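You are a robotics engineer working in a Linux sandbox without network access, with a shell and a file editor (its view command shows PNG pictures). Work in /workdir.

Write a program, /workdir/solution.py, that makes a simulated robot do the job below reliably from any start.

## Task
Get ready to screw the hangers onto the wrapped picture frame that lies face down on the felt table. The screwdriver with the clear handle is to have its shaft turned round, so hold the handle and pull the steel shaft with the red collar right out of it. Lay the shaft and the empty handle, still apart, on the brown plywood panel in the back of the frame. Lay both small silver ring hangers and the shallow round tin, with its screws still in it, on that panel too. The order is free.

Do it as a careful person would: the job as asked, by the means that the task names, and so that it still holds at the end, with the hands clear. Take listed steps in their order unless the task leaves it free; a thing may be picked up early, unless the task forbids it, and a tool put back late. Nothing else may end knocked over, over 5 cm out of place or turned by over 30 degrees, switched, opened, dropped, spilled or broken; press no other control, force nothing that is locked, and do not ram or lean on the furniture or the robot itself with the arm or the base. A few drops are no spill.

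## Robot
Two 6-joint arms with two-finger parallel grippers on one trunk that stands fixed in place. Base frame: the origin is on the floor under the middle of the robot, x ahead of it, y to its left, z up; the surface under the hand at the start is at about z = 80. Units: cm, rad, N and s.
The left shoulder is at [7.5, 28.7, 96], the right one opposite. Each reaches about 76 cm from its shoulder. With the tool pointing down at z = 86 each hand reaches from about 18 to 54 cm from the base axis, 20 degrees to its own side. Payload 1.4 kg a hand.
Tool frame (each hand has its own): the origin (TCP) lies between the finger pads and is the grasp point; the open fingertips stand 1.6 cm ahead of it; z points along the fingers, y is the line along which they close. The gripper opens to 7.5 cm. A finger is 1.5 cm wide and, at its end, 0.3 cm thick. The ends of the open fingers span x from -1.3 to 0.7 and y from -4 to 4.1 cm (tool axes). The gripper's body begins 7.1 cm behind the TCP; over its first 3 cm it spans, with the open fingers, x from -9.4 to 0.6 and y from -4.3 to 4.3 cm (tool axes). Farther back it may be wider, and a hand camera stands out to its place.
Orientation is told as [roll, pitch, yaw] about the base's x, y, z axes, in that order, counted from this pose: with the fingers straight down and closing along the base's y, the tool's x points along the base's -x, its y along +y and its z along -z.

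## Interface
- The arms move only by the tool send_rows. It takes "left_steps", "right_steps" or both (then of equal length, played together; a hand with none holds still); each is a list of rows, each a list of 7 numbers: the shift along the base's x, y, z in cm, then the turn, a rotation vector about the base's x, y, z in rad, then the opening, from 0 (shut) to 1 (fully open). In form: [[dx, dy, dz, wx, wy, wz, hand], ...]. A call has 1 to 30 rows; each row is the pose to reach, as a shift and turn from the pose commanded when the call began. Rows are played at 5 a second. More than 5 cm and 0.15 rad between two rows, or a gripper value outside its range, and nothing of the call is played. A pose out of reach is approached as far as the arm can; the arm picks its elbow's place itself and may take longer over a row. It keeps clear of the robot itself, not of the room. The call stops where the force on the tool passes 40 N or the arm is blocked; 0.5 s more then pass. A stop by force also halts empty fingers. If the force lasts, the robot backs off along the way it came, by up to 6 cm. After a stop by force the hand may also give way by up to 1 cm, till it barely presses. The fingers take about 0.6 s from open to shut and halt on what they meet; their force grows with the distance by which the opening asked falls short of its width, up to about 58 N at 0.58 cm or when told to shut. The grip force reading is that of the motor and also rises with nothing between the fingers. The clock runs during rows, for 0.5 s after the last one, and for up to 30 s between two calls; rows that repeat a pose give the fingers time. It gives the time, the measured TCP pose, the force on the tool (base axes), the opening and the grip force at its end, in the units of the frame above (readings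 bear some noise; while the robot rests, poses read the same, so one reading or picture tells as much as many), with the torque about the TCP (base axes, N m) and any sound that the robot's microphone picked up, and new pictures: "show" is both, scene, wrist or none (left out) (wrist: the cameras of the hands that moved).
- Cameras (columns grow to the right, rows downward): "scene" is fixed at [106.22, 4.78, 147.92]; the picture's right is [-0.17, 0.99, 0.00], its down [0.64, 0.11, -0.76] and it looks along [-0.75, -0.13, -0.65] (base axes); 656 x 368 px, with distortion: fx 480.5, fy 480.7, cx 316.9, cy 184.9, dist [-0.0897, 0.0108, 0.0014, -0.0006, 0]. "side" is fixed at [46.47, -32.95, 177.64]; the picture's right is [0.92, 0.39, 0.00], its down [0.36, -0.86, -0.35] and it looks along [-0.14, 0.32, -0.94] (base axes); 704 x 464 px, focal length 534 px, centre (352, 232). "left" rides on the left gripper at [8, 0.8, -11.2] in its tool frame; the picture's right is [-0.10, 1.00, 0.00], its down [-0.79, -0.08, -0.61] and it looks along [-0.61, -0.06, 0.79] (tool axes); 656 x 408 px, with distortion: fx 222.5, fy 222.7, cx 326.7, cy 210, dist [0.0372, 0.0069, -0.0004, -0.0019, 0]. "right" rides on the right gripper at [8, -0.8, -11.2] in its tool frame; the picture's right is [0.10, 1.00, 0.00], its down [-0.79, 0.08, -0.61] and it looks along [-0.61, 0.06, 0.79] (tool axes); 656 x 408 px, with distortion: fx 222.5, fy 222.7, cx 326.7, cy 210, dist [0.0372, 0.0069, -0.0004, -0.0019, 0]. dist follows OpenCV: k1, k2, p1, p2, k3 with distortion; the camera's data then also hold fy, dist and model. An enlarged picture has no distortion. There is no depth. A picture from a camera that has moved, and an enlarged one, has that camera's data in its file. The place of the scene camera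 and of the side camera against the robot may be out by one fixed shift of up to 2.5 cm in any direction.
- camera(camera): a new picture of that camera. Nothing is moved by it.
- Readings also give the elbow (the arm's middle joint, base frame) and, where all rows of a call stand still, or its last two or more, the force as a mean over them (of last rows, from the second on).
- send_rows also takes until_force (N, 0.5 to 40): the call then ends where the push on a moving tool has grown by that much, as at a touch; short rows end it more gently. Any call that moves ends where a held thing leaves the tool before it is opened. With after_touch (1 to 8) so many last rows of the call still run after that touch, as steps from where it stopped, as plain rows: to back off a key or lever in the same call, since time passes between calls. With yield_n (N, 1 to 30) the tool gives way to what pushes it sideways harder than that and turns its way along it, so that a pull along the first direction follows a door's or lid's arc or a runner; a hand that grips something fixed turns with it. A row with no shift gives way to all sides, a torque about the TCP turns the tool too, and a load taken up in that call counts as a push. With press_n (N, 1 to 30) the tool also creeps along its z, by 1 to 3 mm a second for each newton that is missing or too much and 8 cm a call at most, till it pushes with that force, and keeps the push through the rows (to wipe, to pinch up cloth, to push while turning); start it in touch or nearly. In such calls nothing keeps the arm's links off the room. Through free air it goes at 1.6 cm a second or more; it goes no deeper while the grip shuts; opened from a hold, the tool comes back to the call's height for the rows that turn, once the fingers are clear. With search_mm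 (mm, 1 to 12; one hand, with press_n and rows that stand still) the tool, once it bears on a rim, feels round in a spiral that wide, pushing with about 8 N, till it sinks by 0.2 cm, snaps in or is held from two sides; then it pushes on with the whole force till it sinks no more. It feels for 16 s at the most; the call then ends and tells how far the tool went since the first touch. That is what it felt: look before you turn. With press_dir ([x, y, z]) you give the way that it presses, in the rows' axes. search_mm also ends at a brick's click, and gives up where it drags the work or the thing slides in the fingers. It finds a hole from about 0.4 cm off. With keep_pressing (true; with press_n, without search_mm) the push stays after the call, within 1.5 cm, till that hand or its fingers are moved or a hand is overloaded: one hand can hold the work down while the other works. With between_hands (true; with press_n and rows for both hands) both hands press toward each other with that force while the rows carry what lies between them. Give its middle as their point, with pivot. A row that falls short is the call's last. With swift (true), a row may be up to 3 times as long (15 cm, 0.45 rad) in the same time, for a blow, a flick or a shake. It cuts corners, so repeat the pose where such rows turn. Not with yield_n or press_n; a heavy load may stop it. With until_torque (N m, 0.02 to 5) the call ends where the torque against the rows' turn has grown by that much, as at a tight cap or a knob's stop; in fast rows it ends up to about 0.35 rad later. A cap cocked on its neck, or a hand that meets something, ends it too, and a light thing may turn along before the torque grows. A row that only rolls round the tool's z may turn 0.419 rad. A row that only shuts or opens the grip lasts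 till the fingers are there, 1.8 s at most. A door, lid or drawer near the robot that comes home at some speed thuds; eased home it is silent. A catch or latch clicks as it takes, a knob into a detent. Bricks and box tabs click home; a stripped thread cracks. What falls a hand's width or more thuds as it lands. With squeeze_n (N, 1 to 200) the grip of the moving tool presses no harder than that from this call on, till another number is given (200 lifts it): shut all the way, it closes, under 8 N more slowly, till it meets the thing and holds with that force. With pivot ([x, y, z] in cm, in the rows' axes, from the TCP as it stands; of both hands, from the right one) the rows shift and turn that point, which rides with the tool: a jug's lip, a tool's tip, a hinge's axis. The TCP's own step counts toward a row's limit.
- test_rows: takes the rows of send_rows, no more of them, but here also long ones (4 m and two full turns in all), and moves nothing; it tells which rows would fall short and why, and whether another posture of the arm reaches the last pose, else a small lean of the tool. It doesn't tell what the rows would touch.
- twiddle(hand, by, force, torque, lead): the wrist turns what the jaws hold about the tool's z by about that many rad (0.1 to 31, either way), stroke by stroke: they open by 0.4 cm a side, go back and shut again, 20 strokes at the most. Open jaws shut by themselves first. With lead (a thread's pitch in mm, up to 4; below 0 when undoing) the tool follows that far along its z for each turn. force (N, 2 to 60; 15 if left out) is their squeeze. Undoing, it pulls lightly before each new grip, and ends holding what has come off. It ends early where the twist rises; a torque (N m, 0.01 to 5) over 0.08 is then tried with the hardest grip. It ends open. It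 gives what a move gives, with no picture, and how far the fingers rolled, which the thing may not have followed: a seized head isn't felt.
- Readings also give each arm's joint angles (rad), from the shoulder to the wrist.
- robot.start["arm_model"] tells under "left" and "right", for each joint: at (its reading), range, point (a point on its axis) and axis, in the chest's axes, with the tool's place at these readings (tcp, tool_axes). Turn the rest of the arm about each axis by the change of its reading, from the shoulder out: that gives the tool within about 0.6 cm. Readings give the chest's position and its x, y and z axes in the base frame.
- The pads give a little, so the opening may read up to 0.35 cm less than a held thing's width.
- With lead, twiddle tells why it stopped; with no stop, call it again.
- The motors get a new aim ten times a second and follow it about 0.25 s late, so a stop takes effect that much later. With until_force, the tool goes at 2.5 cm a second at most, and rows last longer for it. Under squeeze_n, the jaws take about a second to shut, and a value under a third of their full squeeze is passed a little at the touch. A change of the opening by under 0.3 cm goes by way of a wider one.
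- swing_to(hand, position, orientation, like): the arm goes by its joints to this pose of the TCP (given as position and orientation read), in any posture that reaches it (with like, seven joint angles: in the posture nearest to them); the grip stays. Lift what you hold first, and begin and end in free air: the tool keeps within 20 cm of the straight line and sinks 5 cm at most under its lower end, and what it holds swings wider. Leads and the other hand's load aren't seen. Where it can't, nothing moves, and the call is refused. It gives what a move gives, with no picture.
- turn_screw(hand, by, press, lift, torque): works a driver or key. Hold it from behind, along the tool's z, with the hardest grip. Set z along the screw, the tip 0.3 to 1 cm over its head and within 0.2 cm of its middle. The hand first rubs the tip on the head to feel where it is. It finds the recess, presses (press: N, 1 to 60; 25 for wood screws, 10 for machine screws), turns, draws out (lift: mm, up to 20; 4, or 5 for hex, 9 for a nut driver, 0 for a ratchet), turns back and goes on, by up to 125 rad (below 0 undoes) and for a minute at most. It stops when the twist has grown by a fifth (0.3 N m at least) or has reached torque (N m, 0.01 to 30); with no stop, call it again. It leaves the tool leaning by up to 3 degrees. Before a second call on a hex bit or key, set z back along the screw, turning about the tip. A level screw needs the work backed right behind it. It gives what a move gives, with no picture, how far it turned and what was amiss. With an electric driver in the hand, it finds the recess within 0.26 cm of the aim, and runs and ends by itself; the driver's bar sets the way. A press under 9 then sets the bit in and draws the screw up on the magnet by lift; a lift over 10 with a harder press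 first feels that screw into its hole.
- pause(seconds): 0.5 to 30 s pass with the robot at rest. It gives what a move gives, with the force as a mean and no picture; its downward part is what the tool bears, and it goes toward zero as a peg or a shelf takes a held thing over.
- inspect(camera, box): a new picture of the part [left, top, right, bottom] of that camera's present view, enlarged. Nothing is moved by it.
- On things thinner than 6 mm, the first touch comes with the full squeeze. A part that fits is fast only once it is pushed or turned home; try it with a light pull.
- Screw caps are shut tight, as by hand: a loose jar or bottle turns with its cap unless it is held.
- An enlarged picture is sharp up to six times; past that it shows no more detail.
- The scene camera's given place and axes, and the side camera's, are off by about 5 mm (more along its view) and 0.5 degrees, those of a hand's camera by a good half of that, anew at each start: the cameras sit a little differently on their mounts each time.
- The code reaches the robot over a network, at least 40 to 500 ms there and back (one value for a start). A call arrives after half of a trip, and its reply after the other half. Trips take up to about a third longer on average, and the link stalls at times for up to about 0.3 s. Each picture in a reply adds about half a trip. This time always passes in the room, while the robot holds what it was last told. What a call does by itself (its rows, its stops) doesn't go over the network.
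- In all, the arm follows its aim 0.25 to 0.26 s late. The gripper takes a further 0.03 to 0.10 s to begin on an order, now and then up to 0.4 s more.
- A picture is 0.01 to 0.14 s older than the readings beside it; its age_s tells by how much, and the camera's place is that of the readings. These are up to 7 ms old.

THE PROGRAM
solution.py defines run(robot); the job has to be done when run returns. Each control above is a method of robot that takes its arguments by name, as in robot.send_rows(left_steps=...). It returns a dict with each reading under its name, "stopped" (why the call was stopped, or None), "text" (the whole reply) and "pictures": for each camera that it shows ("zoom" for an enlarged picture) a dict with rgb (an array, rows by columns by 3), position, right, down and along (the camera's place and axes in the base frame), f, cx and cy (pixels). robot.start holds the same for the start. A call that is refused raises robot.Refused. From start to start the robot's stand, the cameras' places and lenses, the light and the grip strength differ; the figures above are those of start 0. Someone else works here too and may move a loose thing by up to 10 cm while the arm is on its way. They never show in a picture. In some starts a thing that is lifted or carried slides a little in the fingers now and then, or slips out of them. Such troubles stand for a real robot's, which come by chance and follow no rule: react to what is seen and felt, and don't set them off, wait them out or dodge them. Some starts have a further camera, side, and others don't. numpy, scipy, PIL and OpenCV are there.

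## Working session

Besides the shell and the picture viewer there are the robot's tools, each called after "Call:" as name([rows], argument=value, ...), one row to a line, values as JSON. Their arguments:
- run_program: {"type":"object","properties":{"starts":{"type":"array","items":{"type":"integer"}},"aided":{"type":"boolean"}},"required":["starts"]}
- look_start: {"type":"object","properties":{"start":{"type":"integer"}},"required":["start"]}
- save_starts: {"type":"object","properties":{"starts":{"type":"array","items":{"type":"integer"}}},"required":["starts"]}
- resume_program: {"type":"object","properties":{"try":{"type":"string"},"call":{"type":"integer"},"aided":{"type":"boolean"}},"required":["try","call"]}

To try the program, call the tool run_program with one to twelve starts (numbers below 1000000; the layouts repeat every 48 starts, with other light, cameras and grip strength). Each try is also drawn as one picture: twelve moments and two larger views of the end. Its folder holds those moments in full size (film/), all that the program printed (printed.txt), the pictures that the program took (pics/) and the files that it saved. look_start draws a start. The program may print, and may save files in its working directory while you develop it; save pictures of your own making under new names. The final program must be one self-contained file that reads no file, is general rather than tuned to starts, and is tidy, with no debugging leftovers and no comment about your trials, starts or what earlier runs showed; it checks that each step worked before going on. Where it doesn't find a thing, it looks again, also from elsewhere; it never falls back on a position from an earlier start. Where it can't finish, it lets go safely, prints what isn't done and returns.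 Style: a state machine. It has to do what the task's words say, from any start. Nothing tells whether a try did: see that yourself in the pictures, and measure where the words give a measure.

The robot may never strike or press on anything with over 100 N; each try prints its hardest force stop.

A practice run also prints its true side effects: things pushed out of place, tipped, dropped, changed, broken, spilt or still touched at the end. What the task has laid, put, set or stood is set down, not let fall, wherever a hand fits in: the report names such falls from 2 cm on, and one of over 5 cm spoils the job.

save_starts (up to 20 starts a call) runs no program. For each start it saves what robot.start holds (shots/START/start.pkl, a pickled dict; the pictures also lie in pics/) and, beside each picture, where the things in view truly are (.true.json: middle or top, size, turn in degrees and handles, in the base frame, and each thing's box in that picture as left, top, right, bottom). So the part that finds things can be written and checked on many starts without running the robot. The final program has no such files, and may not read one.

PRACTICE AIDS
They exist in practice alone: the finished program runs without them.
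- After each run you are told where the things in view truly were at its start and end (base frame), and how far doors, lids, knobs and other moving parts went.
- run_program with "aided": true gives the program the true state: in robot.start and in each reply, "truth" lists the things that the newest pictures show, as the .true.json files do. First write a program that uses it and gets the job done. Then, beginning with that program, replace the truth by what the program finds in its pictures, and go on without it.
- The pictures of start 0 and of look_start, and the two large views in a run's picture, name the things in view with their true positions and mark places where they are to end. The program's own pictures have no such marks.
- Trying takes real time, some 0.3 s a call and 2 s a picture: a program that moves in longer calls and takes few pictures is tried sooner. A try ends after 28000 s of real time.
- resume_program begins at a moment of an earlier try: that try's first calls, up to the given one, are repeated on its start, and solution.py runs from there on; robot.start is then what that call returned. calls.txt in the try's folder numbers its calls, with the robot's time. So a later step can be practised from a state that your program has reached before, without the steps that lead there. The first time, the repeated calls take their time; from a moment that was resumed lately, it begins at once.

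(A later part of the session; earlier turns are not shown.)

```bash
cd /workdir && cat src/a_geom.py src/b_view.py src/c_shapes.py
```

```text
from dataclasses import dataclass
from functools import partial
from itertools import islice, product

import cv2
import numpy as np
from scipy.optimize import least_squares
from scipy.spatial import cKDTree
from scipy.spatial.transform import Rotation

HANDS = ("left", "right")
UP = np.array([0.0, 0.0, 1.0])
DOWN = np.diag([-1.0, 1.0, -1.0])
TABLE = 80.0    # the felt's height in the map; the calibration ties the arms to it
TIP = np.array([0.7, 0.0, 1.6])    # between the fingertips' corners on the camera's side, tool frame
TIP_THICKNESS = 0.4


# ---------------------------------------------------------------- geometry

def turn(vector):
    return Rotation.from_rotvec(vector).as_matrix()


def turn_vector(matrix):
    return Rotation.from_matrix(matrix).as_rotvec()


def unit(v):
    return v / np.linalg.norm(v)


def wrap(degrees):
    return (degrees + 180.0) % 360.0 - 180.0


def heading(yaw):
    return np.array([np.cos(np.radians(yaw)), np.sin(np.radians(yaw)), 0.0])


def bearing(v):
    return float(np.degrees(np.arctan2(v[1], v[0])))


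def attitude(yaw, lean=0.0, roll=0.0):
    """Tool axes: fingers down, leaned ahead, rolled to the left, then yawed (degrees)."""
    return Rotation.from_euler("yxz", [-lean, roll, yaw], degrees=True).as_matrix() @ DOWN


def read_pose(reply, hand):
    axes = Rotation.from_euler("xyz", reply[hand + "_orientation"]).as_matrix() @ DOWN
    return np.array(reply[hand + "_position"], float), axes


def shifted(pose, twist):
    return pose[0] + twist[:3], turn(twist[3:]) @ pose[1]


def twist_between(a, b):
    return np.r_[b[0] - a[0], turn_vector(b[1] @ a[1].T)]


def blend(a, b, share):
    return shifted(a, share * twist_between(a, b))


def raised(pose, height):
    return pose[0] + height * UP, pose[1]


def compose(a, b):
    return a[0] + a[1] @ b[0], a[1] @ b[1]


def relative(a, b):
    """The pose b as seen from the pose a."""
    return a[1].T @ (b[0] - a[0]), a[1].T @ b[1]


def spacing(a, b):
    """Distance as seen from above."""
    return np.linalg.norm((a - b)[..., :2], axis=-1)


class Kinematics:
    """Closed-form inverse kinematics of one arm, built from the robot's own arm model."""

    def __init__(self, model, chest):
        used = [0, 1, 3, 4, 5, 6]
        points = np.array(model["point"])[used] + chest
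        axes = np.array(model["axis"])[used]
        home = (np.array(model["tcp"]) + chest,
                Rotation.from_matrix(np.array(model["tool_axes"]).T).as_matrix())
        wrist = points[5] + axes[5] * ((points[4] - points[5]) @ axes[5])
        self.base = np.r_[points[0, :2], points[1, 2]]
        self.shoulder = np.linalg.norm(points[1] - self.base)
        self.links = np.linalg.norm(np.diff([*points[1:4], wrist], axis=0), axis=1)
        self.wrist = home[1].T @ (wrist - home[0])
        angles, jacobian, _ = self.solve(home)
        signs = np.sign(np.sum(jacobian[3:].T * axes, axis=1))
        ends = np.array(model["range"])[used] - np.array(model["at"])[used, None]
        self.limits = np.sort(angles[:, None] + signs[:, None] * ends, axis=1)

    def solve(self, pose):
        """Joint angles, Jacobian and the reach to spare (cm) at a tool pose."""
        p, axes = pose
        upper, fore, hand = self.links
        wrist = p + axes @ self.wrist
        azimuth = bearing(wrist - self.base)
        out = heading(azimuth)
        side = np.cross(UP, out)
        link = unit(axes[:, 2] - side * (axes[:, 2] @ side))
        shoulder = self.base + self.shoulder * out
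        knuckle = wrist - hand * link
        span = np.linalg.norm(knuckle - shoulder)
        rise = np.arctan2(knuckle[2] - shoulder[2], (knuckle - shoulder) @ out)
        a = rise + np.arccos(np.clip((upper**2 + span**2 - fore**2) / (2 * upper * span), -1, 1))
        b = rise - np.arccos(np.clip((fore**2 + span**2 - upper**2) / (2 * fore * span), -1, 1))
        c = np.arctan2(link @ out, -link[2]) - np.pi / 2
        elbow = shoulder + upper * (np.cos(a) * out + np.sin(a) * UP)
        pivot = np.cross(link, side)
        angles = np.array([np.radians(azimuth), -a, a - b, b - c,
                           np.arcsin(np.clip(axes[:, 2] @ side, -1, 1)),
                           np.arctan2(axes[:, 1] @ pivot, -axes[:, 0] @ pivot)])
        spins = np.array([UP, side, side, side, pivot, axes[:, 2]])
        places = np.array([self.base, shoulder, elbow, knuckle, wrist, wrist])
        return angles, np.vstack([np.cross(spins, p - places).T, spins.T]), upper + fore - span

    def reaches(self, pose, spare=1.0, margin=0.06):
        angles, _, left_over = self.solve(pose)
        return bool(left_over >= spare and np.all(angles > self.limits[:, 0] + margin)
                    and np.all(angles < self.limits[:, 1] - margin))


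# ---------------------------------------------------------------- pictures

class View:
    """One hand camera picture, with the best known pose of the tool that carried it."""

    def __init__(self, picture, hand, reading, opening):
        self.rgb = np.ascontiguousarray(picture["rgb"][..., :3])
        self.hand, self.reading = hand, reading
        self.lens = np.array([[picture["f"], 0, picture["cx"] - 0.5],
                              [0, picture.get("fy", picture["f"]), picture["cy"] - 0.5], [0, 0, 1.0]])
        self.dist = np.array(picture.get("dist", np.zeros(5)), float)
        axes = Rotation.from_matrix(np.array([picture[k] for k in ("right", "down", "along")]).T)
        self.mount = (reading[1].T @ (np.array(picture["position"]) - reading[0]),
                      reading[1].T @ axes.as_matrix())
        self.place(reading)
        self.clear = self.beside_gripper(opening)
        self.layers = None

    def place(self, pose):
        self.pose = pose
        self.eye, self.axes = pose[0] + pose[1] @ self.mount[0], pose[1] @ self.mount[1]

    def project(self, points):
        """Pixels of points; points that the lens cannot see land far outside the picture."""
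        q = (points - self.eye) @ self.axes
        depth = np.maximum(q[..., 2], 1e-3)
        x, y = q[..., 0] / depth, q[..., 1] / depth
        seen = x * x + y * y < 6.0
        x, y = np.where(seen, x, 2.4), np.where(seen, y, 2.4)
        r2 = x * x + y * y
        k1, k2, p1, p2, k3 = self.dist
        gain = 1 + r2 * (k1 + r2 * (k2 + r2 * k3))
        u = x * gain + 2 * p1 * x * y + p2 * (r2 + 2 * x * x)
        v = y * gain + 2 * p2 * x * y + p1 * (r2 + 2 * y * y)
        return np.stack([u * self.lens[0, 0] + self.lens[0, 2], v * self.lens[1, 1] + self.lens[1, 2]], -1)

    def rays(self, pixels):
        flat = cv2.undistortPoints(np.asarray(pixels, float).reshape(-1, 1, 2), self.lens, self.dist)
        return np.c_[flat[:, 0], np.ones(len(flat))] @ self.axes.T

    def on_plane(self, pixels, z):
        rays = self.rays(pixels)
        return self.eye + rays * ((z - self.eye[2]) / rays[:, 2])[:, None]

    def beside_gripper(self, opening):
        """Mask of the pixels that the gripper itself leaves free."""
        mask = np.ones(self.rgb.shape[:2], np.uint8)
        parts = [[(x, y, z) for x in (-9.0, 0.9) for y in (-5.0, 5.0) for z in (-6.3, -10.0)]]
        for s in (-1, 1):
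            inner = opening / 2 - 0.35
            parts.append([(x, s * (inner + y), 2.0) for x in (-1.2, 0.9) for y in (0, 1.0)]
                         + [(x, s * (inner + y), z) for x in (-5.0, 1.0) for y in (0, 3.8) for z in (-6.6, -8.5)])
        for part in parts:
            corners = self.project(self.pose[0] + np.array(part) @ self.pose[1].T)
            cv2.fillConvexPoly(mask, cv2.convexHull(corners.astype(np.int32)), 0)
        mask[:3], mask[-2:], mask[:, :2], mask[:, -2:] = 0, 0, 0, 0
        return mask

    def grain(self, points):
        """The length that a pixel covers on a level surface at these points."""
        offset = points - self.eye
        distance = np.linalg.norm(offset, axis=-1)
        return (offset @ self.axes[:, 2]) / self.lens[0, 0] * np.sqrt(distance / np.abs(offset[..., 2]))

    def sample(self, image, points):
        """The image's values at an array of points (rows x columns x 3), and where they count."""
        pixels = self.project(points).astype(np.float32)
        return (cv2.remap(image, pixels, None, cv2.INTER_LINEAR),
                cv2.remap(self.clear, pixels, None, cv2.INTER_NEAREST) > 0)


def level_grid(low, high, step, z):
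    x, y = np.meshgrid(np.arange(low[0], high[0], step), np.arange(low[1], high[1], step), indexing="ij")
    return np.stack([x, y, np.full(x.shape, float(z))], -1)


def warmth(rgb):
    """High on wood and orange film, near zero on felt and steel."""
    logs = np.log(rgb.astype(np.float32) + 12)
    return logs[..., 0] - logs[..., 2]


# ---------------------------------------------------------------- calibration on the felt

def felt_features(view):
    """Specks of the felt: their pixels and descriptors, taken from a top-down warp."""
    step = 0.07
    centre = view.eye + 8 * heading(bearing(view.axes[:, 2]))
    radius = min(30.0, 8 + 1.5 * (view.eye[2] - TABLE))
    grid = level_grid(centre - radius, centre + radius, step, TABLE)
    image, seen = view.sample(view.rgb, grid)
    grey = np.log(cv2.cvtColor(image, cv2.COLOR_RGB2GRAY).astype(np.float32) + 8)
    grey = np.clip((grey - cv2.GaussianBlur(grey, (0, 0), 10)) * 200 + 100, 0, 255).astype(np.uint8)
    usable = seen & (view.grain(grid) < 0.24) & (warmth(cv2.blur(image, (9, 9))) < 0.4)
    mask = cv2.erode(usable.astype(np.uint8), np.ones((11, 11), np.uint8))
    keys, descriptors = cv2.SIFT_create(contrastThreshold=0.015).detectAndCompute(grey, mask)
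    if len(keys) < 10:
        return np.zeros((0, 2)), np.zeros((0, 128), np.float32)
    best = np.argsort([-k.response for k in keys])[:2500]
    spots = np.array([keys[i].pt[::-1] for i in best]) - 0.25
    return view.project(grid[0, 0] + np.c_[spots * step, np.zeros(len(spots))]), descriptors[best]


def match_specks(spots_a, marks_a, spots_b, marks_b, radius):
    """Index pairs of specks that look alike, lie near each other and agree on one plane."""
    none = np.zeros(0, int), np.zeros(0, int)
    if min(len(spots_a), len(spots_b)) < 20:
        return none
    near = cKDTree(spots_a[:, :2]).sparse_distance_matrix(
        cKDTree(spots_b[:, :2]), radius, output_type="ndarray")
    allowed = np.zeros((len(spots_a), len(spots_b)), np.uint8)
    allowed[near["i"], near["j"]] = 1
    pairs = [(m.queryIdx, m.trainIdx) for m in cv2.BFMatcher().match(marks_a, marks_b, allowed)
             if m.distance < 240]
    if len(pairs) < 25:
        return none
    a, b = np.array(pairs).T
    _, fits = cv2.findHomography(spots_a[a, :2], spots_b[b, :2], cv2.USAC_MAGSAC, 0.12, maxIters=10000)
    if fits is None or fits.sum() < 25:
        return none
    return a[fits.ravel() > 0], b[fits.ravel() > 0]


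class Calibration:
    """Learns how the true tool poses differ from the readings by watching the felt.

    Per arm the error is linear in joint offsets, joint sag, the camera's seat and the arm's seat.
    """

    PRIOR = np.r_[[0.015] * 3, [0.04] * 3, [0.01] * 6, [0.3] * 3, [0.015] * 3, [0.1] * 3, [0.002] * 3]
    NOISE = np.r_[[0.07] * 3, [0.002] * 3]

    def __init__(self, kinematics):
        self.kinematics = kinematics
        self.weights = {hand: np.zeros(len(self.PRIOR)) for hand in HANDS}
        self.lift = 0.0
        self.fixes = []
        self.spots, self.marks = np.zeros((0, 3)), np.zeros((0, 128), np.float32)

    def basis(self, hand, pose):
        jacobian = self.kinematics[hand].solve(pose)[1]
        seat = np.eye(6)
        seat[:3, 3:] = np.cross(np.eye(3), pose[0] - self.kinematics[hand].base).T
        return np.hstack([jacobian, jacobian * jacobian[2] / 30, np.kron(np.eye(2), pose[1]), seat]) * self.PRIOR

    def error(self, hand, reading):
        return self.basis(hand, reading) @ self.weights[hand] + np.r_[0, 0, self.lift, 0, 0, 0]

    def refit(self, free_map=False):
        """Least squares over all fixes; returns the shift, turn and scale that the map is off by."""
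        n = len(self.PRIOR)
        rows, errors = [], []
        for hand, reading, pose in self.fixes:
            row = np.zeros((6, 2 * n + 5))
            row[:, HANDS.index(hand) * n:][:, :n] = self.basis(hand, reading)
            row[2, 2 * n] = 0.5
            if free_map:
                arm = pose[0] - TABLE * UP
                row[:, -4:] = np.array([[10, 0, 0, 0, 0, 0], [0, 10, 0, 0, 0, 0],
                                        [*np.cross(UP, arm), *UP], [*arm, 0, 0, 0]]).T
            rows.append(row / self.NOISE[:, None])
            errors.append(twist_between(reading, pose) / self.NOISE)
        rows, errors = np.vstack(rows), np.concatenate(errors)
        trust = np.ones(len(errors))
        for _ in range(4):
            x = np.linalg.solve((rows.T * trust) @ rows + np.eye(2 * n + 5), (rows.T * trust) @ errors)
            trust = 1 / (1 + ((errors - rows @ x) / 3) ** 2)
        self.weights = {hand: x[i * n:(i + 1) * n] for i, hand in enumerate(HANDS)}
        self.lift = 0.5 * x[2 * n]
        return np.r_[10 * x[-4:-2], 0], x[-2], x[-1]

    def build(self, views):
        """Bundle adjustment of the survey; returns the hands whose pictures tied in."""
        found = [felt_features(view) for view in views]
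        spots = [v.on_plane(f[0], TABLE) if len(f[0]) else np.zeros((0, 3)) for v, f in zip(views, found)]
        ties = []
        for i in range(len(views)):
            for j in range(i):
                a, b = match_specks(spots[i], found[i][1], spots[j], found[j][1], 7.0)
                if len(a):
                    some = np.random.default_rng(0).permutation(len(a))[:60]
                    ties.append((i, j, found[i][0][a[some]], found[j][0][b[some]]))
        ties = self.adjust(views, ties)
        tied = sorted({k for tie in ties for k in tie[:2]})
        if not tied:
            return []
        for _ in range(3):
            self.fixes = [(views[k].hand, views[k].reading, views[k].pose) for k in tied]
            shift, spin, scale = self.refit(free_map=True)
            for view in (views[k] for k in tied):
                eye = TABLE * UP + turn(-spin * UP) @ (view.eye - TABLE * UP) / (1 + scale) - shift
                axes = turn(-spin * UP) @ view.pose[1]
                view.place((eye - axes @ view.mount[0], axes))
        self.fixes = [(views[k].hand, views[k].reading, views[k].pose) for k in tied]
        self.refit()
        for k, view in enumerate(views):
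            if k not in tied:
                view.place(shifted(view.reading, self.error(view.hand, view.reading)))
        self.spots = np.vstack([views[k].on_plane(found[k][0], TABLE) for k in tied])
        self.marks = np.vstack([found[k][1] for k in tied])
        return [views[k].hand for k in tied]

    @staticmethod
    def adjust(views, ties):
        """Moves the views till the tied specks coincide; returns the ties that then hold."""
        def misfit(tie, twists):
            i, j, pixels_i, pixels_j = tie
            views[i].place(shifted(views[i].reading, twists[:6]))
            views[j].place(shifted(views[j].reading, twists[6:]))
            return np.r_[views[j].project(views[i].on_plane(pixels_i, TABLE)) - pixels_j,
                         views[i].project(views[j].on_plane(pixels_j, TABLE)) - pixels_i].ravel()

        x = np.zeros(6 * len(views))
        pull = np.tile(np.r_[[1 / 1.5] * 3, [1 / 0.08] * 3], len(views)) ** 2
        for soft in (30, 10, 3, 1, 0.5, 0.5, 0.5):
            normal, gradient, sizes = np.diag(pull), pull * x, []
            for tie in ties:
                at = np.r_[6 * tie[0]:6 * tie[0] + 6, 6 * tie[1]:6 * tie[1] + 6]
                gap = misfit(tie, x[at])
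                slope = np.array([misfit(tie, x[at] + d) - gap for d in 1e-5 * np.eye(12)]) / 1e-5
                weighted = slope * (4 / (1 + (gap / soft) ** 2))
                normal[np.ix_(at, at)] += weighted @ slope.T
                gradient[at] += weighted @ gap
                sizes.append(np.median(np.abs(gap)))
            x -= np.linalg.solve(normal, gradient)
        for k, view in enumerate(views):
            view.place(shifted(view.reading, x[6 * k:6 * k + 6]))
        return [tie for tie, size in zip(ties, sizes) if size < 0.7]

    def locate(self, view, learn=True):
        """Places a new view by the error model and, where it shows felt, by the specks."""
        guess = shifted(view.reading, self.error(view.hand, view.reading))
        view.place(guess)
        if not learn or not len(self.spots):
            return False
        pixels, marks = felt_features(view)
        if not len(pixels):
            return False
        a, b = match_specks(view.on_plane(pixels, TABLE), marks, self.spots, self.marks, 1.5)
        if len(a) < 50:
            return False

        def misfit(twist):
            view.place(shifted(guess, twist))
            return np.r_[(view.project(self.spots[b]) - pixels[a]).ravel(), 0.3 * twist / self.NOISE]

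        twist = least_squares(misfit, np.zeros(6), loss="soft_l1", f_scale=0.5, x_scale=self.NOISE).x
        if np.max(np.abs(twist / self.NOISE)) > 15:
            view.place(guess)
            return False
        view.place(shifted(guess, twist))
        self.fixes.append((view.hand, view.reading, view.pose))
        self.refit()
        return True

    def fingertip(self, hand):
        """Where TIP lies against the camera, going by the camera's fitted seat."""
        return TIP - (self.weights[hand] * self.PRIOR)[12:15]


# ---------------------------------------------------------------- shapes and finding them

SHINE, RED, PALE, WOOD = range(4)   # picture layers for steel, the collar, the panel, the frame
PANEL = np.array([17.0, 12.0])      # half sizes of the plywood panel, the ledge level with it and the frame
LEDGE = PANEL + 2.1
FRAME = np.array([24.9, 20.2])
PANEL_RISE, BORDER_RISE, FRAME_RISE = 2.1, 2.35, 2.6    # over the felt: panel, border and corner guards
TIN_RADIUS, TIN_HEIGHT = 4.1, 1.4
HANDLE_RADIUS, COLLAR_RADIUS, STEEL_RADIUS = 1.17, 0.78, 0.29
BUTT, MOUTH, BLADE, INNER_BLADE = -10.1, -1.1, 7.2, -7.6    # along the driver, from the collar


def layers(view):
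    if view.layers is None:
        r, g, b = cv2.split(np.log(cv2.GaussianBlur(view.rgb.astype(np.float32), (0, 0), 0.6) + 10))
        view.layers = np.dstack([b - 1.5 * np.maximum(r - b - 0.3, 0), r - g, b - g, r])
    return view.layers


def flat_edge(points, outward, weight, contrast, layer=SHINE, reach=9.0):
    """Outline points of a flat part that is brighter than its ground."""
    points = np.asarray(points, float)
    rest = np.tile([0, 0, weight / len(points), contrast, layer, reach], (len(points), 1))
    return np.c_[points, np.broadcast_to(outward, points.shape), rest]


def arc_edge(centre, radius, start, end, count, weight, contrast, hole=False):
    spokes = np.array([heading(a) for a in start + (np.arange(count) + 0.5) * (end - start) / count])
    return flat_edge(centre + radius * spokes, -spokes if hole else spokes, weight, contrast,
                     reach=radius if hole else 9.0)


def rod_edges(a, b, radius, count, weight, contrast, layer=SHINE):
    """Both flanks of a round rod from a to b."""
    a, b = np.array(a, float), np.array(b, float)
    points = a + (np.arange(count)[:, None] + 0.5) / count * (b - a)
    return np.array([[*p, *unit(b - a), side, radius, weight / count / 2, contrast, layer, 9.0]
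                     for p in points for side in (-1, 1)])


class Shape:
    """A thing's outline as 3-D edge samples, to be laid over pictures."""

    def __init__(self, *edges):
        self.table = np.vstack(edges).astype(np.float32)

    def lying(self, up, length):
        """The shape at rest on z = 0 with this side up, centred, and with its length along x."""
        up = unit(np.array(up, float))
        across = unit(np.cross(up, length))
        axes = np.array([np.cross(across, up), across, up])
        points, ways = self.table[:, :3] @ axes.T, self.table[:, 3:6] @ axes.T
        low, high = points.min(axis=0), points.max(axis=0)
        return Shape(np.c_[points - np.r_[(low + high)[:2] / 2, low[2] - 0.1], ways, self.table[:, 6:]])

    def score(self, views, places, axes, slack, home=None):
        """For each pose, how well the outline meets edges in the views: 1 fully, 0 not at all.

        With a home, the pose that is expected, each centimetre away from it costs a little.
        """
        side, radius, weight, contrast, layer, reach = self.table[:, 6:].T
        weight = weight / weight.sum()
        turned = axes.transpose(0, 2, 1)
        points = places[:, None] + self.table[:, :3] @ turned
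        ways = self.table[:, 3:6] @ turned
        total, seen, sharpest, fullest = (np.zeros(len(places)) for _ in range(4))
        for view in views:
            flank = np.cross(ways, points - view.eye)
            flank *= (side / (np.linalg.norm(flank, axis=-1) + 1e-9))[..., None]
            outward = np.where(side[:, None] == 0, ways, flank)
            grain = np.abs(view.grain(places)) + 1e-3
            step = np.minimum(np.maximum(slack, 1.3 * grain[:, None]), reach)
            inside = np.where(side == 0, -step, np.maximum(radius - step, 0))
            a, free_a = view.sample(layers(view), points + outward * inside[..., None])
            b, free_b = view.sample(layers(view), points + outward * (radius + step)[..., None])
            rise = (a - b)[:, np.arange(len(layer)), layer.astype(int)]
            free = (free_a & free_b) * weight
            trust = 1 / (grain**2 + 0.1**2)
            total += trust * np.sum(free * np.tanh(rise / contrast), axis=1)
            seen += trust * free.sum(axis=1)
            sharpest = np.maximum(sharpest, trust * (free.sum(axis=1) > 0.1))
            fullest = np.maximum(fullest, free.sum(axis=1))
        scores = total / np.maximum(seen, 0.7 * sharpest + 1e-9) * np.minimum(1, fullest / 0.4)
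        if home:
            scores -= 0.07 * np.linalg.norm(points - home[0] - self.table[:, :3] @ home[1].T, axis=-1).mean(axis=1)
        return scores


def hanger_shapes():
    """The hanger's ring stands at a fixed angle: it rests on its plate, its ring, its ends or a side."""
    hole, along = np.array([-0.45, 0, 0.1]), np.linspace(0.05, 0.9, 4)
    edges = [arc_edge(hole, 0.68, 60, 300, 12, 3, 0.2), arc_edge(hole, 0.2, 0, 360, 6, 0.7, 0.2, hole=True)]
    for s in (-1, 1):
        edges.append(flat_edge([(x, 0.56 * s, 0.1) for x in along], [0, s, 0], 1, 0.2))
        edges.append(rod_edges((1.1, 0.6 * s, 0.26), (1.55, 0.68 * s, 0.9), 0.11, 3, 0.8, 0.3))
        edges.append(rod_edges((1.55, 0.68 * s, 0.9), (1.93, 0, 1.33), 0.11, 3, 0.9, 0.3))
    ups = (0, 0, 1), (-0.79, 0, 0.61), (0.37, 0, -0.93), (0, 1, 0.13), (0, -1, 0.13)
    return [Shape(*edges).lying(up, (0.93, 0, 0.37)) for up in ups]


def driver_shapes():
    def rod(a, b, *rest):
        return rod_edges((a, 0, 0), (b, 0, 0), *rest)

    def dome(x, way, radius, weight, contrast, layer=SHINE):
        return np.array([[x, 0, 0, *heading(90 + a), -way, radius, weight / 3, contrast, layer, 9.0]
                         for a in (-30, 0, 30)])

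    collar = [rod(-0.9, 1.0, COLLAR_RADIUS, 4, 2, 0.3, RED), rod(1.6, 6.2, STEEL_RADIUS, 8, 2, 0.25),
              dome(0.5, 1, COLLAR_RADIUS, 0.6, 0.3, RED), dome(-0.4, -1, COLLAR_RADIUS, 0.4, 0.3, RED)]
    grip = [rod(-9.2, -3.9, HANDLE_RADIUS, 10, 4, 0.15), rod(-1.8, -1.2, HANDLE_RADIUS, 1, 0.6, 0.15),
            dome(BUTT + 1.05, -1, 1.1, 2, 0.15)]
    return (Shape(*collar, *grip), Shape(*collar, rod(-6.6, -1.8, STEEL_RADIUS, 8, 2, 0.25)),
            Shape(*grip, dome(MOUTH - 0.9, 1, 1.05, 1, 0.15)), Shape(*collar))


def panel_shape():
    along = np.linspace(-0.9, 0.9, 10)
    edges = []
    for (x, y), z, weight, layer in ((PANEL, 0.2, 2, PALE), (FRAME, 0.3, 1, WOOD)):
        for s in (-1, 1):
            edges.append(flat_edge([(x * t, y * s, z) for t in along], [0, s, 0], weight, 0.3, layer))
            edges.append(flat_edge([(x * s, y * t, z) for t in along], [s, 0, 0], weight, 0.3, layer))
    return Shape(*edges)


def refine(shape, views, pose, freedoms, steps, slack=0.0, home=None, seat=None):
    """Pattern search from a pose along the given twists; returns the best pose and its score.

    A seat is a function that sets the tried poses down on the ground.
    """
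    count = len(freedoms)
    taps = np.linspace(-2, 2, 5) if count <= 3 else np.linspace(-1, 1, 3)
    moves = np.stack(np.meshgrid(*[taps] * count), -1).reshape(-1, count)
    moves = moves[np.argsort(np.abs(moves).sum(axis=1))] @ np.array(freedoms, float)
    for step in steps:
        places, axes = pose[0] + step * moves[:, :3], turn(step * moves[:, 3:]) @ pose[1]
        if seat:
            places, axes = seat(places, axes)
        scores = shape.score(views, places, axes, max(slack, step), home)
        best = int(np.argmax(scores))
        pose = places[best], axes[best]
    return pose, float(scores[best])


def search(shape, views, seeds, yaws, size, steps, keep, slack=0.0, home=None, seat=None):
    """The best lying poses of a shape, grown from seed places and yaws, best first."""
    if not len(seeds):
        return []
    places = np.repeat(seeds, len(yaws), axis=0)
    axes = np.tile(turn(np.radians(yaws)[:, None] * UP), (len(seeds), 1, 1))
    if seat:
        places, axes = seat(places, axes)
    scores = np.concatenate([shape.score(views, places[i:i + 4000], axes[i:i + 4000], max(slack, steps[0]), home)
                             for i in range(0, len(places), 4000)])
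    freedoms = [[1, 0, 0, 0, 0, 0], [0, 1, 0, 0, 0, 0]] + ([[0, 0, 0, 0, 0, 1 / size]] if size else [])
    found = []
    for _ in range(keep):
        best = int(np.argmax(scores))
        if scores[best] < 0.05:
            break
        found.append(refine(shape, views, (places[best], axes[best]), freedoms, steps, slack, home, seat))
        alike = axes[:, :, 0] @ axes[best, :, 0] > 0.5
        scores[alike & (np.linalg.norm(places - places[best], axis=1) < 1.5)] = -1
    return sorted(found, key=lambda entry: -entry[1])


def blobs(views, grid, layer, count):
    """Places on a grid, and close around them, where small patches stand out in a layer."""
    total, trust = np.zeros(grid.shape[:2]), np.full(grid.shape[:2], 1e-9)
    step = grid[1, 0, 0] - grid[0, 0, 0]
    disc = cv2.getStructuringElement(cv2.MORPH_ELLIPSE, (int(1.2 / step) * 2 + 1,) * 2)
    for view in views:
        image, seen = view.sample(layers(view), grid)
        image = np.where(seen, cv2.blur(image[..., layer], (2, 2)), np.float32(9))
        weight = seen / (view.grain(grid) ** 2 + 0.1**2) ** 2
        total += weight * np.minimum(cv2.morphologyEx(image, cv2.MORPH_TOPHAT, disc), 0.7)
        trust += weight
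    mean = cv2.GaussianBlur((total / trust).astype(np.float32), (0, 0), 0.45 / step)
    tops = (mean >= cv2.dilate(mean, disc)) & (mean > 0.05)
    around = level_grid((-0.5, -0.5), (0.51, 0.51), 0.25, 0.0).reshape(-1, 3)
    return (grid[tops][np.argsort(-mean[tops])[:count], None] + around).reshape(-1, 3)


HANGERS = hanger_shapes()
DRIVER, SHAFT, HANDLE, COLLAR = driver_shapes()
TIN = Shape(arc_edge(TIN_HEIGHT * UP, TIN_RADIUS + 0.03, 0, 360, 36, 1, 0.25))
PLYWOOD = panel_shape()


def find_fingertips(view, opening):
    """The point TIP as the camera really sees it, from the fingers against wood; or None."""
    smooth = cv2.GaussianBlur(view.rgb, (0, 0), 1.0)
    woody = warmth(smooth) + np.log(smooth[..., 0] + 12.0)
    reach = int(0.07 * view.lens[0, 0])
    corners = []
    for s in (-1, 1):
        guess = view.project(view.pose[0] + view.pose[1] @ (TIP + [0, s * (opening + TIP_THICKNESS) / 2, 0]))
        left, top = np.maximum(guess.astype(int) - reach, 0)
        patch = woody[top:top + int(2.5 * reach), left:left + 2 * reach]
        finger, wood = np.percentile(patch, [4, 55])
        _, labels, stats, _ = cv2.connectedComponentsWithStats((patch < (finger + wood) / 2).astype(np.uint8))
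        if wood - finger < 0.35:
            return None
        rows, columns = np.nonzero(labels == 1 + np.argmax(stats[1:, cv2.CC_STAT_AREA]))
        end = rows <= rows.min() + 0.005 * view.lens[0, 0]
        corners.append((left + columns[end].mean(), top + rows.min()))
    a, b = view.rays(corners) @ view.pose[1]
    near, far = np.linalg.lstsq(np.c_[-a, b], np.array([0, opening + TIP_THICKNESS, 0]), rcond=None)[0]
    return view.mount[0] + (near * a + far * b) / 2
```

```bash
cd /workdir && cat src/d_arm.py src/e_scene.py
```

```text
# ---------------------------------------------------------------- the arms

FULL_OPENING = 7.5
FRICTION = np.array([3, 9, 7, 6, 7, 6]) * 1e-3    # rad by which each joint trails its command


class Link:
    """The robot and its latest readings."""

    def __init__(self, robot):
        self.robot, self.readings = robot, robot.start

    def send(self, **arguments):
        """Plays rows; returns what kept them from their end, or None."""
        self.readings = self.robot.send_rows(**arguments)
        return self.readings["stopped"] or ("out of reach" if "out of reach" in self.readings["text"] else None)


class Arm:
    """One arm. Its poses are those of the point TIP, in the frame of the felt's map."""

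    def __init__(self, link, hand, calibration):
        self.link, self.hand, self.calibration = link, hand, calibration
        self.kinematics = calibration.kinematics[hand]
        self.tip = TIP
        self.bias = np.zeros(6)
        self.lag = np.zeros(6)
        self.opening = FULL_OPENING
        self.load = None

    @property
    def reading(self):
        return read_pose(self.link.readings, self.hand)

    @property
    def width(self):
        return self.link.readings[self.hand + "_grip_width"]

    def pose(self):
        p, axes = shifted(self.reading, self.calibration.error(self.hand, self.reading) + self.bias)
        return p + axes @ self.tip, axes

    def reading_for(self, pose):
        tool = reading = pose[0] - pose[1] @ self.tip, pose[1]
        for _ in range(3):
            reading = shifted(tool, -self.calibration.error(self.hand, reading) - self.bias)
        return reading

    def reaches(self, pose, spare=1.0):
        return self.kinematics.reaches(self.reading_for(pose), spare)

    def within_reach(self, pose):
        """The pose, drawn in toward the shoulder as far as the arm's length demands."""
        short = max(0.0, 0.5 - self.kinematics.solve(self.reading_for(pose))[2])
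        return pose[0] - 1.2 * short * heading(bearing(pose[0] - self.kinematics.base)), pose[1]

    def send(self, rows, **options):
        return self.link.send(**{self.hand + "_steps": rows}, **options)

    def move(self, *waypoints, speed=3.0):
        """Goes through the poses in straight lines; returns what stopped it, or None.

        Each row leads the wanted pose by the joints' friction, in the way that they turn.
        What a sliding joint then still lacks is mostly sag, and is made up in the next move.
        """
        path, last = [], self.reading
        for goal in map(self.reading_for, waypoints):
            way = twist_between(last, goal)
            count = int(np.ceil(max(np.linalg.norm(way[:3]) / speed,
                                    np.linalg.norm(way[3:]) / min(0.11, 0.06 * speed), 0.1)))
            path += [blend(last, goal, (k + 1) / count) for k in range(count)]
            last = goal
        for first in range(0, len(path), 29):
            angles, jacobian, _ = self.kinematics.solve(self.reading)
            origin, lag, rows = shifted(self.reading, jacobian @ self.lag), self.lag, []
            for pose in path[first:first + 29]:
                before, (angles, jacobian, _) = angles, self.kinematics.solve(pose)
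                lag = np.clip(lag + 6 * (angles - before), np.minimum(lag, -FRICTION), np.maximum(lag, FRICTION))
                rows.append([*twist_between(origin, shifted(pose, jacobian @ lag)), self.opening / FULL_OPENING])
            stop = self.send(np.array(rows + rows[-1:]).tolist())
            if stop:
                self.lag = np.zeros(6)
                return stop
            lack = angles - self.kinematics.solve(self.reading)[0]
            self.lag = np.clip(lag + np.where(np.abs(lag) < FRICTION, 1.0, 0.4) * lack,
                               -1.6 * FRICTION, 1.6 * FRICTION)
        return None

    def settle(self, pose, within, heed=(1, 1, 1)):
        """Closes in on a nearby pose; returns the error that is left, heeded ahead, across and upward."""
        across = pose[1][:, 1]
        for retries in (2, 1, 0):
            error = np.linalg.norm(heed * ([np.cross(across, UP), across, UP] @ (self.pose()[0] - pose[0])))
            if error < within or not retries:
                return error
            self.move(pose, speed=1.0)

    def sink(self, depth):
        """Lowers the command and nothing else, so that the hand bears on what is below it."""
        self.send([[0, 0, -depth * share, 0, 0, 0, self.opening / FULL_OPENING] for share in (0.5, 1, 1)])

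    def withdraw(self, distance):
        """Draws the hand back along its fingers."""
        place, axes = self.pose()
        self.move((place - distance * axes[:, 2], axes), speed=1.5)

    def grip(self, opening, squeeze=200, steps=1):
        """Sets the fingers' opening (cm), in several steps where it is to be gentle."""
        widths = [*np.linspace(self.width, opening, steps + 1)[1:], opening, opening]
        self.opening = opening
        self.send([[0.0] * 6 + [float(np.clip(w / FULL_OPENING, 0, 1))] for w in widths], squeeze_n=squeeze)
        return self.width

    def has_load(self):
        squeezing = self.link.readings[self.hand + "_grasp_force"] > 2
        return self.load is not None and squeezing and self.load.thing.kind.fits(self.width)

    def view_of(self, picture):
        return View(picture, self.hand, self.reading, self.width)

    def picture(self):
        return self.view_of(self.link.robot.camera(camera=self.hand)["pictures"][self.hand])

    def look(self, learn=True):
        """A new, placed picture from this hand; the felt in it also corrects the hand's pose."""
        view = self.picture()
        if self.calibration.locate(view, learn):
            model = shifted(self.reading, self.calibration.error(self.hand, self.reading))
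            self.bias = twist_between(model, view.pose)
        else:
            self.bias = np.zeros(6)
        return view

    def measure_fingertips(self):
        """With the open fingers over wood: finds where they sit against the camera."""
        view = self.picture()
        u, v = view.project(view.pose[0] + view.pose[1] @ TIP).astype(int).tolist()
        reply = self.link.robot.inspect(camera=self.hand, box=[u - 85, v - 45, u + 85, v + 60])
        seen = find_fingertips(self.view_of(reply["pictures"]["zoom"]), self.width)
        if seen is not None and np.linalg.norm(seen - self.tip) < 0.7:
            self.tip = seen


# ---------------------------------------------------------------- the things and where they lie

@dataclass
class Kind:
    """What is known of one sort of thing. Lengths run along the thing's own x."""
    name: str
    rests: list             # for each way in which it can lie: its shape, and where along it to pinch
    sure: tuple             # the score from which a find counts: anywhere, on the panel, close to where it was
    faint: float            # the score that shows it to be still there, though half hidden or mirroring the dark
    size: float             # reach of the outline from the origin; 0 where a turn changes nothing
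    layer: object           # the picture layer in which it stands out as a small patch, or None
    rise: float             # heights of the origin (above 0 for rods only) and of the top when it lies
    top: float
    discs: list             # the footprint, as (x, radius)
    pinch: tuple            # how far the fingertips stay back and over the ground
    turns: list             # yaws of the hand against the thing, with what each costs
    sides: list             # its offsets across the fingers, likewise
    rolls: range            # its sideways tilts
    opening: float
    widths: tuple           # the grip's width when it is held
    squeeze: float
    play: int               # how many of pitch, roll and swing are watched while it is held
    spot: tuple             # where on the panel it is best laid
    steady: float = 0.0     # the least width of a pinch in which it stays level
    firm: float = 0.0       # the score under which a match bears a known pose out but does not correct it

    def fits(self, width):
        return self.widths[0] < width < self.widths[1]


def rod_discs(start, end, radius):
    return [(x, radius) for x in np.linspace(start, end, int((end - start) / 1.2) + 2)]


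HANDLE_DISCS = rod_discs(BUTT + 1, MOUTH - 1, 1.3)
HANGER_KIND = Kind(
    "hanger", list(zip(HANGERS, (1.15, -0.9, 0.5, 0.0, 0.0))), sure=(0.82, 0.75, 0.64), faint=0.32,
    size=1.2, layer=SHINE, rise=0.0, top=1.6, discs=rod_discs(-0.85, 0.85, 0.85), pinch=(0.25, 0.15),
    turns=[(a + b, abs(b) / 10) for a in (0, 180) for b in (0, -15, 15, -30, 30)] + [(90, 14), (270, 14)],
    sides=[(0.0, 0), (-0.55, 4), (0.55, 4)], rolls=range(-20, 21, 10),
    opening=3.2, widths=(0.07, 2.2), squeeze=20, play=0, spot=(-15.0, -9.0), firm=0.8)
TIN_KIND = Kind(
    "tin", [(TIN, 0.0)], sure=(0.66, 0.6, 0.6), faint=0.36, size=0.0, layer=None,
    rise=0.0, top=TIN_HEIGHT, discs=[(0.0, TIN_RADIUS + 0.05)], pinch=(0.3, 0.35),
    turns=[(a, 0) for a in range(0, 360, 30)], sides=[(s * (TIN_RADIUS - 0.05), 0) for s in (-1, 1)], rolls=range(1),
    opening=1.8, widths=(0.05, 0.8), squeeze=200, play=3, spot=(2.0, -7.0), steady=0.38)
DRIVER_KIND = Kind(
    "screwdriver", [(DRIVER, -6.7)], sure=(0.7, 0.7, 0.7), faint=0.43, size=5.0, layer=RED,
    rise=1.15, top=2.35, discs=HANDLE_DISCS + rod_discs(-0.3, BLADE - 0.6, 0.8), pinch=(0.0, 0.1),
    turns=[(0, 0)], sides=[(0.0, 0)], rolls=range(-35, 36, 5),
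    opening=4.2, widths=(1.7, 2.7), squeeze=200, play=1, spot=(-4.0, -5.0))
HANDLE_KIND = Kind(
    "handle", [(HANDLE, -6.2)], sure=(0.9, 0.7, 0.8), faint=0.48, size=5.0, layer=None,
    rise=HANDLE_RADIUS, top=2.35, discs=HANDLE_DISCS, pinch=(0.0, 0.1),
    turns=[(0, 0), (180, 0)], sides=[(0.0, 0)], rolls=range(-35, 36, 5),
    opening=4.2, widths=(1.7, 2.7), squeeze=200, play=0, spot=(-15.0, 6.0))
SHAFT_KIND = Kind(
    "shaft", [(SHAFT, 0.0)], sure=(0.68, 0.68, 0.68), faint=0.41, size=5.0, layer=RED,
    rise=COLLAR_RADIUS, top=1.6, discs=rod_discs(INNER_BLADE + 0.6, BLADE - 0.6, 0.8), pinch=(0.0, 0.1),
    turns=[(0, 0), (180, 0)], sides=[(0.0, 0)], rolls=range(-35, 36, 5),
    opening=3.4, widths=(0.2, 1.9), squeeze=200, play=0, spot=(4.0, 6.0))


class Thing:
    def __init__(self, kind):
        self.kind, self.spot = kind, kind.spot
        self.pose = None        # where it is thought to lie; None while it is held
        self.seen = False       # whether the latest look for it bore that out
        self.rest = 0           # which of its kind's rests it lies in
        self.tries = 0

    def discs(self, pose):
        """Centres and radii of the footprint at a pose."""
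        x, radii = np.array(self.kind.discs).T
        return pose[0] + x[:, None] * pose[1][:, 0], radii

    def middle(self):
        return self.discs(self.pose)[0].mean(axis=0)

    def gap(self, points):
        centres, radii = self.discs(self.pose)
        return np.min(spacing(points[..., None, :], centres) - radii, axis=-1)


@dataclass
class Load:
    """A held thing, its pose against the hand, and the hand's pose for laying it down."""
    thing: Thing
    seat: tuple
    berth: tuple = None

    def level(self):
        """The hand's attitude, at yaw 0, in which the thing is level."""
        along, _, up = (DOWN @ self.seat[1]).T
        if self.thing.kind.rise:
            up = np.cross(along, [0, np.sign(along[0]), 0])
        lean, roll = np.degrees([np.arctan2(up[0], up[2]), np.arcsin(up[1])])
        return attitude(0, np.clip(lean, 0, 36), np.clip(roll, -10, 10))

    def body(self):
        """Rows like the gripper's: balls along a rod, or the rim of a flat underside."""
        centres, radii = self.thing.discs(self.seat)
        if self.thing.kind.rise:
            return np.c_[centres, radii, radii]
        spokes = np.array([heading(angle) for angle in range(0, 360, 30)]) @ self.seat[1].T
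        rim = (centres[:, None] + radii[:, None, None] * spokes).reshape(-1, 3)
        return np.c_[rim, np.tile([0.2, 0.0], (len(rim), 1))]

    def examine(self, view, hand):
        """Fits the seat to the holding hand's picture, as the thing may have tilted or slid there."""
        kind, pose = self.thing.kind, compose(hand, self.seat)
        across = hand[1][:, 1]
        ahead = unit(np.cross(across, UP))
        pitch, roll = (np.r_[np.cross(axis, pose[0] - hand[0]), axis] / 7 for axis in (across, ahead))
        freedoms = [pitch, roll, np.r_[ahead, 0, 0, 0]][:kind.play]
        shape = kind.rests[0][0]
        _, before = refine(shape, [view], pose, freedoms, (0.08, 0.04))
        pose, score = refine(shape, [view], pose, freedoms, (0.6, 0.4, 0.3, 0.2, 0.1, 0.1, 0.05), home=pose)
        if score > max(before + 0.1, 0.4):
            self.seat = relative(hand, pose)


def gripper_body(opening):
    """The gripper as rows of (place against TIP, radius, depth below that place)."""
    fingers = [(x, side * (opening / 2 + y), 1.6 - 8.2 * t, 0.1, 0.0)
               for t in (0, 0.1, 0.2, 0.35, 0.6, 1) for x in (0.7, -0.6 - 4.4 * t)
               for y in (0, 0.35 + 3.2 * t) for side in (-1, 1)]
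    rest = [(8.0, 0, -11.2, 2.0, 1.8)] + [(x, y, -7.1, 1.0, 0.0) for x in (-9, 0.6) for y in (-4.5, 0, 4.5)]
    return np.array(fingers + rest) - np.r_[TIP, 0, 0]


def body_of(arm):
    return np.vstack([gripper_body(arm.opening)] + ([arm.load.body()] if arm.load else []))


LEANS = (32, 24, 12, 0)
ROOMY, TIGHT = 1.6, 0.9     # the room that is wanted around a laid thing, and that will do


class Scene:
    """The frame and the things around it; plans where hands and loads can go."""

    def __init__(self, panel):
        self.panel = panel
        self.things = [Thing(kind) for kind in (DRIVER_KIND, TIN_KIND, HANGER_KIND, HANGER_KIND)]
        self.low = np.array([self.at(-FRAME[0], 0)[0] - 2, self.at(0, -FRAME[1])[1] - 42])
        self.high = self.at(*FRAME)[:2]

    def at(self, x, y, z=0.0):
        return self.panel[0] + self.panel[1] @ [x, y, z]

    def inset(self, points, half):
        """How far points lie inside a rectangle around the panel's middle."""
        return np.min(half - np.abs((points - self.panel[0]) @ self.panel[1])[..., :2], axis=-1)

    def ground(self, points, pad=0.0):
        border = np.where(self.inset(points, FRAME) > -pad, BORDER_RISE, 0.0)
        return TABLE + np.where(self.inset(points, LEDGE) > pad, PANEL_RISE, border)

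    def others(self, thing):
        return [other for other in self.things if other is not thing and other.pose]

    def margin(self, thing, pose):
        """How far the thing's footprint keeps inside the panel's edge."""
        centres, radii = thing.discs(pose)
        return np.min(self.inset(centres, PANEL) - radii)

    def done(self, thing):
        return thing.seen and thing.kind is not DRIVER_KIND and self.margin(thing, thing.pose) > -0.3

    def laid(self, thing, pose):
        """The pose in which the thing comes to lie if it is put down from the given one."""
        floor = self.ground(thing.discs(pose)[0].mean(axis=0))
        return np.r_[pose[0][:2], floor + thing.kind.rise], turn(np.radians(bearing(pose[1][:, 0])) * UP)

    def propped(self, kind, places, axes):
        """Poses of a rod, set down: where it lies across the frame's edge, it leans on that."""
        x, radii = np.array(kind.discs).T
        girth = np.where(radii > 1, kind.rise, np.where(np.abs(x) < 1, COLLAR_RADIUS, STEEL_RADIUS))
        balance = np.average(x, weights=radii**2)
        level = turn(np.arctan2(axes[:, 1, :1], axes[:, 0, :1]) * UP)
        supports = self.ground(places[:, None] + x[:, None] * level[:, None, :, 0]) + girth
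        slopes = np.linspace(-0.3, 0.3, 25)
        heights = np.max(supports[:, None] - slopes[:, None] * x, axis=2)
        best = np.argmin(heights + balance * slopes + 0.3 * np.abs(slopes), axis=1)
        places = np.c_[places[:, :2], heights[np.arange(len(best)), best]]
        return places, level @ turn(np.outer(slopes[best], [0, -1, 0]))

    def track(self, thing, views, least):
        """Looks for the thing close to where it is thought to lie; tells whether it scores that much there."""
        kind, (place, axes) = thing.kind, thing.pose
        seeds = place + level_grid((-1.2, -1.2), (1.21, 1.21), 0.3, 0.0).reshape(-1, 3)
        yaws = bearing(axes[:, 0]) + (np.linspace(-1, 1, 7) / kind.size * 55 if kind.size else np.zeros(1))
        return self.match(thing, views, seeds, yaws, lambda pose: least, thing.pose)

    def find(self, thing, views, low, high):
        """Looks for the thing all over a rectangle of the table; tells whether it was found."""
        kind = thing.kind
        low, high = np.maximum(low, self.low), np.minimum(high, self.high)
        if np.any(high - low < 2):
            return False
        grid = level_grid(low, high, 0.5 if kind.layer is None else 0.15, 0.0)
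        grid[..., 2] = self.ground(grid) + kind.rise
        seeds = grid.reshape(-1, 3)
        if kind.layer is not None:
            lifts = (0.0, BORDER_RISE / 2) if kind.rise else (0.0,)
            seeds = np.vstack([blobs(views, grid + lift * UP, kind.layer, int(30 / kind.size)) for lift in lifts])
        yaws = np.arange(0.0, 360.0, max(20 / kind.size, 6) if kind.size else 360)
        return self.match(thing, views, seeds, yaws, partial(self.doubt, thing, thing.pose))

    def doubt(self, thing, last, pose):
        """The score that a find must pass: less on the plain panel, or on the felt near the last pose."""
        near = last is not None and spacing(pose[0], last[0]) < 6 and self.inset(pose[0], FRAME) < -1.2
        return thing.kind.sure[2 if near else int(self.margin(thing, pose) > 0.5)]

    def match(self, thing, views, seeds, yaws, doubt, home=None):
        """Takes the best sure match that does not lie on another thing; its last rest comes first."""
        kind, best, bonus = thing.kind, 0.0, 0.05
        steps, keep = ((0.25, 0.12, 0.06, 0.03), 2) if home else ((0.25, 0.12, 0.06), 8)
        seat = partial(self.propped, kind) if kind.rise else None
        for rest in np.roll(range(len(kind.rests)), -thing.rest):
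            for pose, score in search(kind.rests[rest][0], views, seeds, yaws, kind.size, steps, keep, 0.0, home, seat):
                centres = thing.discs(pose)[0]
                apart = all(np.mean(other.gap(centres) < 0.2) < 0.4 for other in self.others(thing) if other.seen)
                if apart and score > doubt(pose) and score + bonus > best:
                    best = score + bonus
                    if score > kind.firm or not home:
                        thing.pose, thing.rest = pose, rest
            if best > 0.95:
                break
            bonus = 0.0
        thing.seen = best > 0
        return thing.seen

    def headroom(self, pose, body, pad, ignore=None, floor=TABLE):
        """How far a body that rides with the hand stays over all that lies under it."""
        points, pads = pose[0] + body[:, :3] @ pose[1].T, body[:, 3] + pad
        below = np.maximum(self.ground(points, pads), floor)
        for other in self.others(ignore):
            top = other.pose[0][2] - other.kind.rise + other.kind.top
            below = np.where(other.gap(points) < pads, np.maximum(below, top), below)
        return np.min(points[:, 2] - body[:, 4] - below)

    def route(self, arm, goal):
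        """Poses up, across and down to the goal: over the frame's height, and only just so with a load."""
        start, body, clearance = arm.pose(), body_of(arm), 1.3 if arm.load else 3.5
        way = twist_between(start, goal)
        steps = np.arange(int(max(np.linalg.norm(way[:2]) / 2, np.linalg.norm(way[3:]) / 0.1)) + 2)
        poses = [shifted(start, share * way) for share in steps / steps[-1]]
        z = np.array([pose[0][2] for pose in poses])
        least = z + [max(0, clearance - self.headroom(pose, body, 1.4, floor=TABLE + FRAME_RISE)) for pose in poses]
        heights = np.max(least - np.abs(steps[:, None] - steps), axis=1)
        return [arm.within_reach(pose) for pose in [*map(raised, poses, heights - z), goal]]

    def holds(self, thing, arm):
        """The poses in which this arm can pinch the thing, the best first."""
        kind, (place, axes) = thing.kind, thing.pose
        back, height = kind.pinch
        point = place + kind.rests[thing.rest][1] * axes[:, 0]
        floor = point[2] - kind.rise
        natural = bearing(point - arm.kinematics.base)
        ways = []
        for (yaw, turn_cost), (side, side_cost), lean, roll in product(kind.turns, kind.sides, LEANS, kind.rolls):
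            yaw += bearing(axes[:, 0])
            strain = abs(wrap(yaw - natural)) / 40 + abs(roll) / 8 + (LEANS[0] - lean) / 6
            ways.append((turn_cost + side_cost + strain, yaw, lean, roll, side))
        body = gripper_body(kind.opening)
        for _, yaw, lean, roll, side in sorted(ways):
            z = height + (kind.rise + 0.2) * abs(np.sin(np.radians(roll)))
            across = side + (kind.rise - z) * np.tan(np.radians(roll))
            tip = np.r_[point[:2], floor + z] - back * heading(yaw) + across * heading(yaw + 90)
            pose = tip, attitude(yaw, lean, roll)
            if arm.reaches(pose, 1.2) and arm.reaches(raised(pose, 5), 0.5) \
                    and self.headroom(pose, body, 0.25, thing) > -0.6:
                yield pose

    def berth(self, arm, load, least=TIGHT):
        """The pose in which this arm lays its load on the panel with that much room around it, or None."""
        thing, level = load.thing, load.level()
        centres, radii = thing.discs(compose((np.zeros(3), level), load.seat))
        height = max(0.1, thing.kind.rise - centres[:, 2].min())
        tips = self.panel[0] + level_grid(-PANEL, PANEL, 0.75, height).reshape(-1, 3) @ self.panel[1].T
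        tips = tips[spacing(tips, arm.kinematics.base) < 66]
        offsets = np.tile([0.0, -15, 15, -30, 30], len(tips))
        tips = np.repeat(tips, 5, axis=0)
        yaws = np.array([bearing(v) for v in tips - arm.kinematics.base]) + offsets
        points = tips[:, None] + centres @ turn(np.radians(yaws)[:, None] * UP).transpose(0, 2, 1)
        gaps = [self.inset(points, PANEL) + 0.4] + [other.gap(points) for other in self.others(thing)]
        room = np.min(np.min(gaps, axis=0) - radii, axis=1)
        costs = spacing(points.mean(axis=1), self.at(*thing.spot)) + 12 * np.maximum(0, 2 - room) + abs(offsets) / 20
        body = gripper_body(thing.kind.opening)
        for k in np.argsort(costs):
            pose = tips[k], turn(np.radians(yaws[k]) * UP) @ level
            if room[k] > least and arm.reaches(pose, 1.2) and self.headroom(pose, body, 0.6, thing) > -0.1:
                return pose
        return None
```

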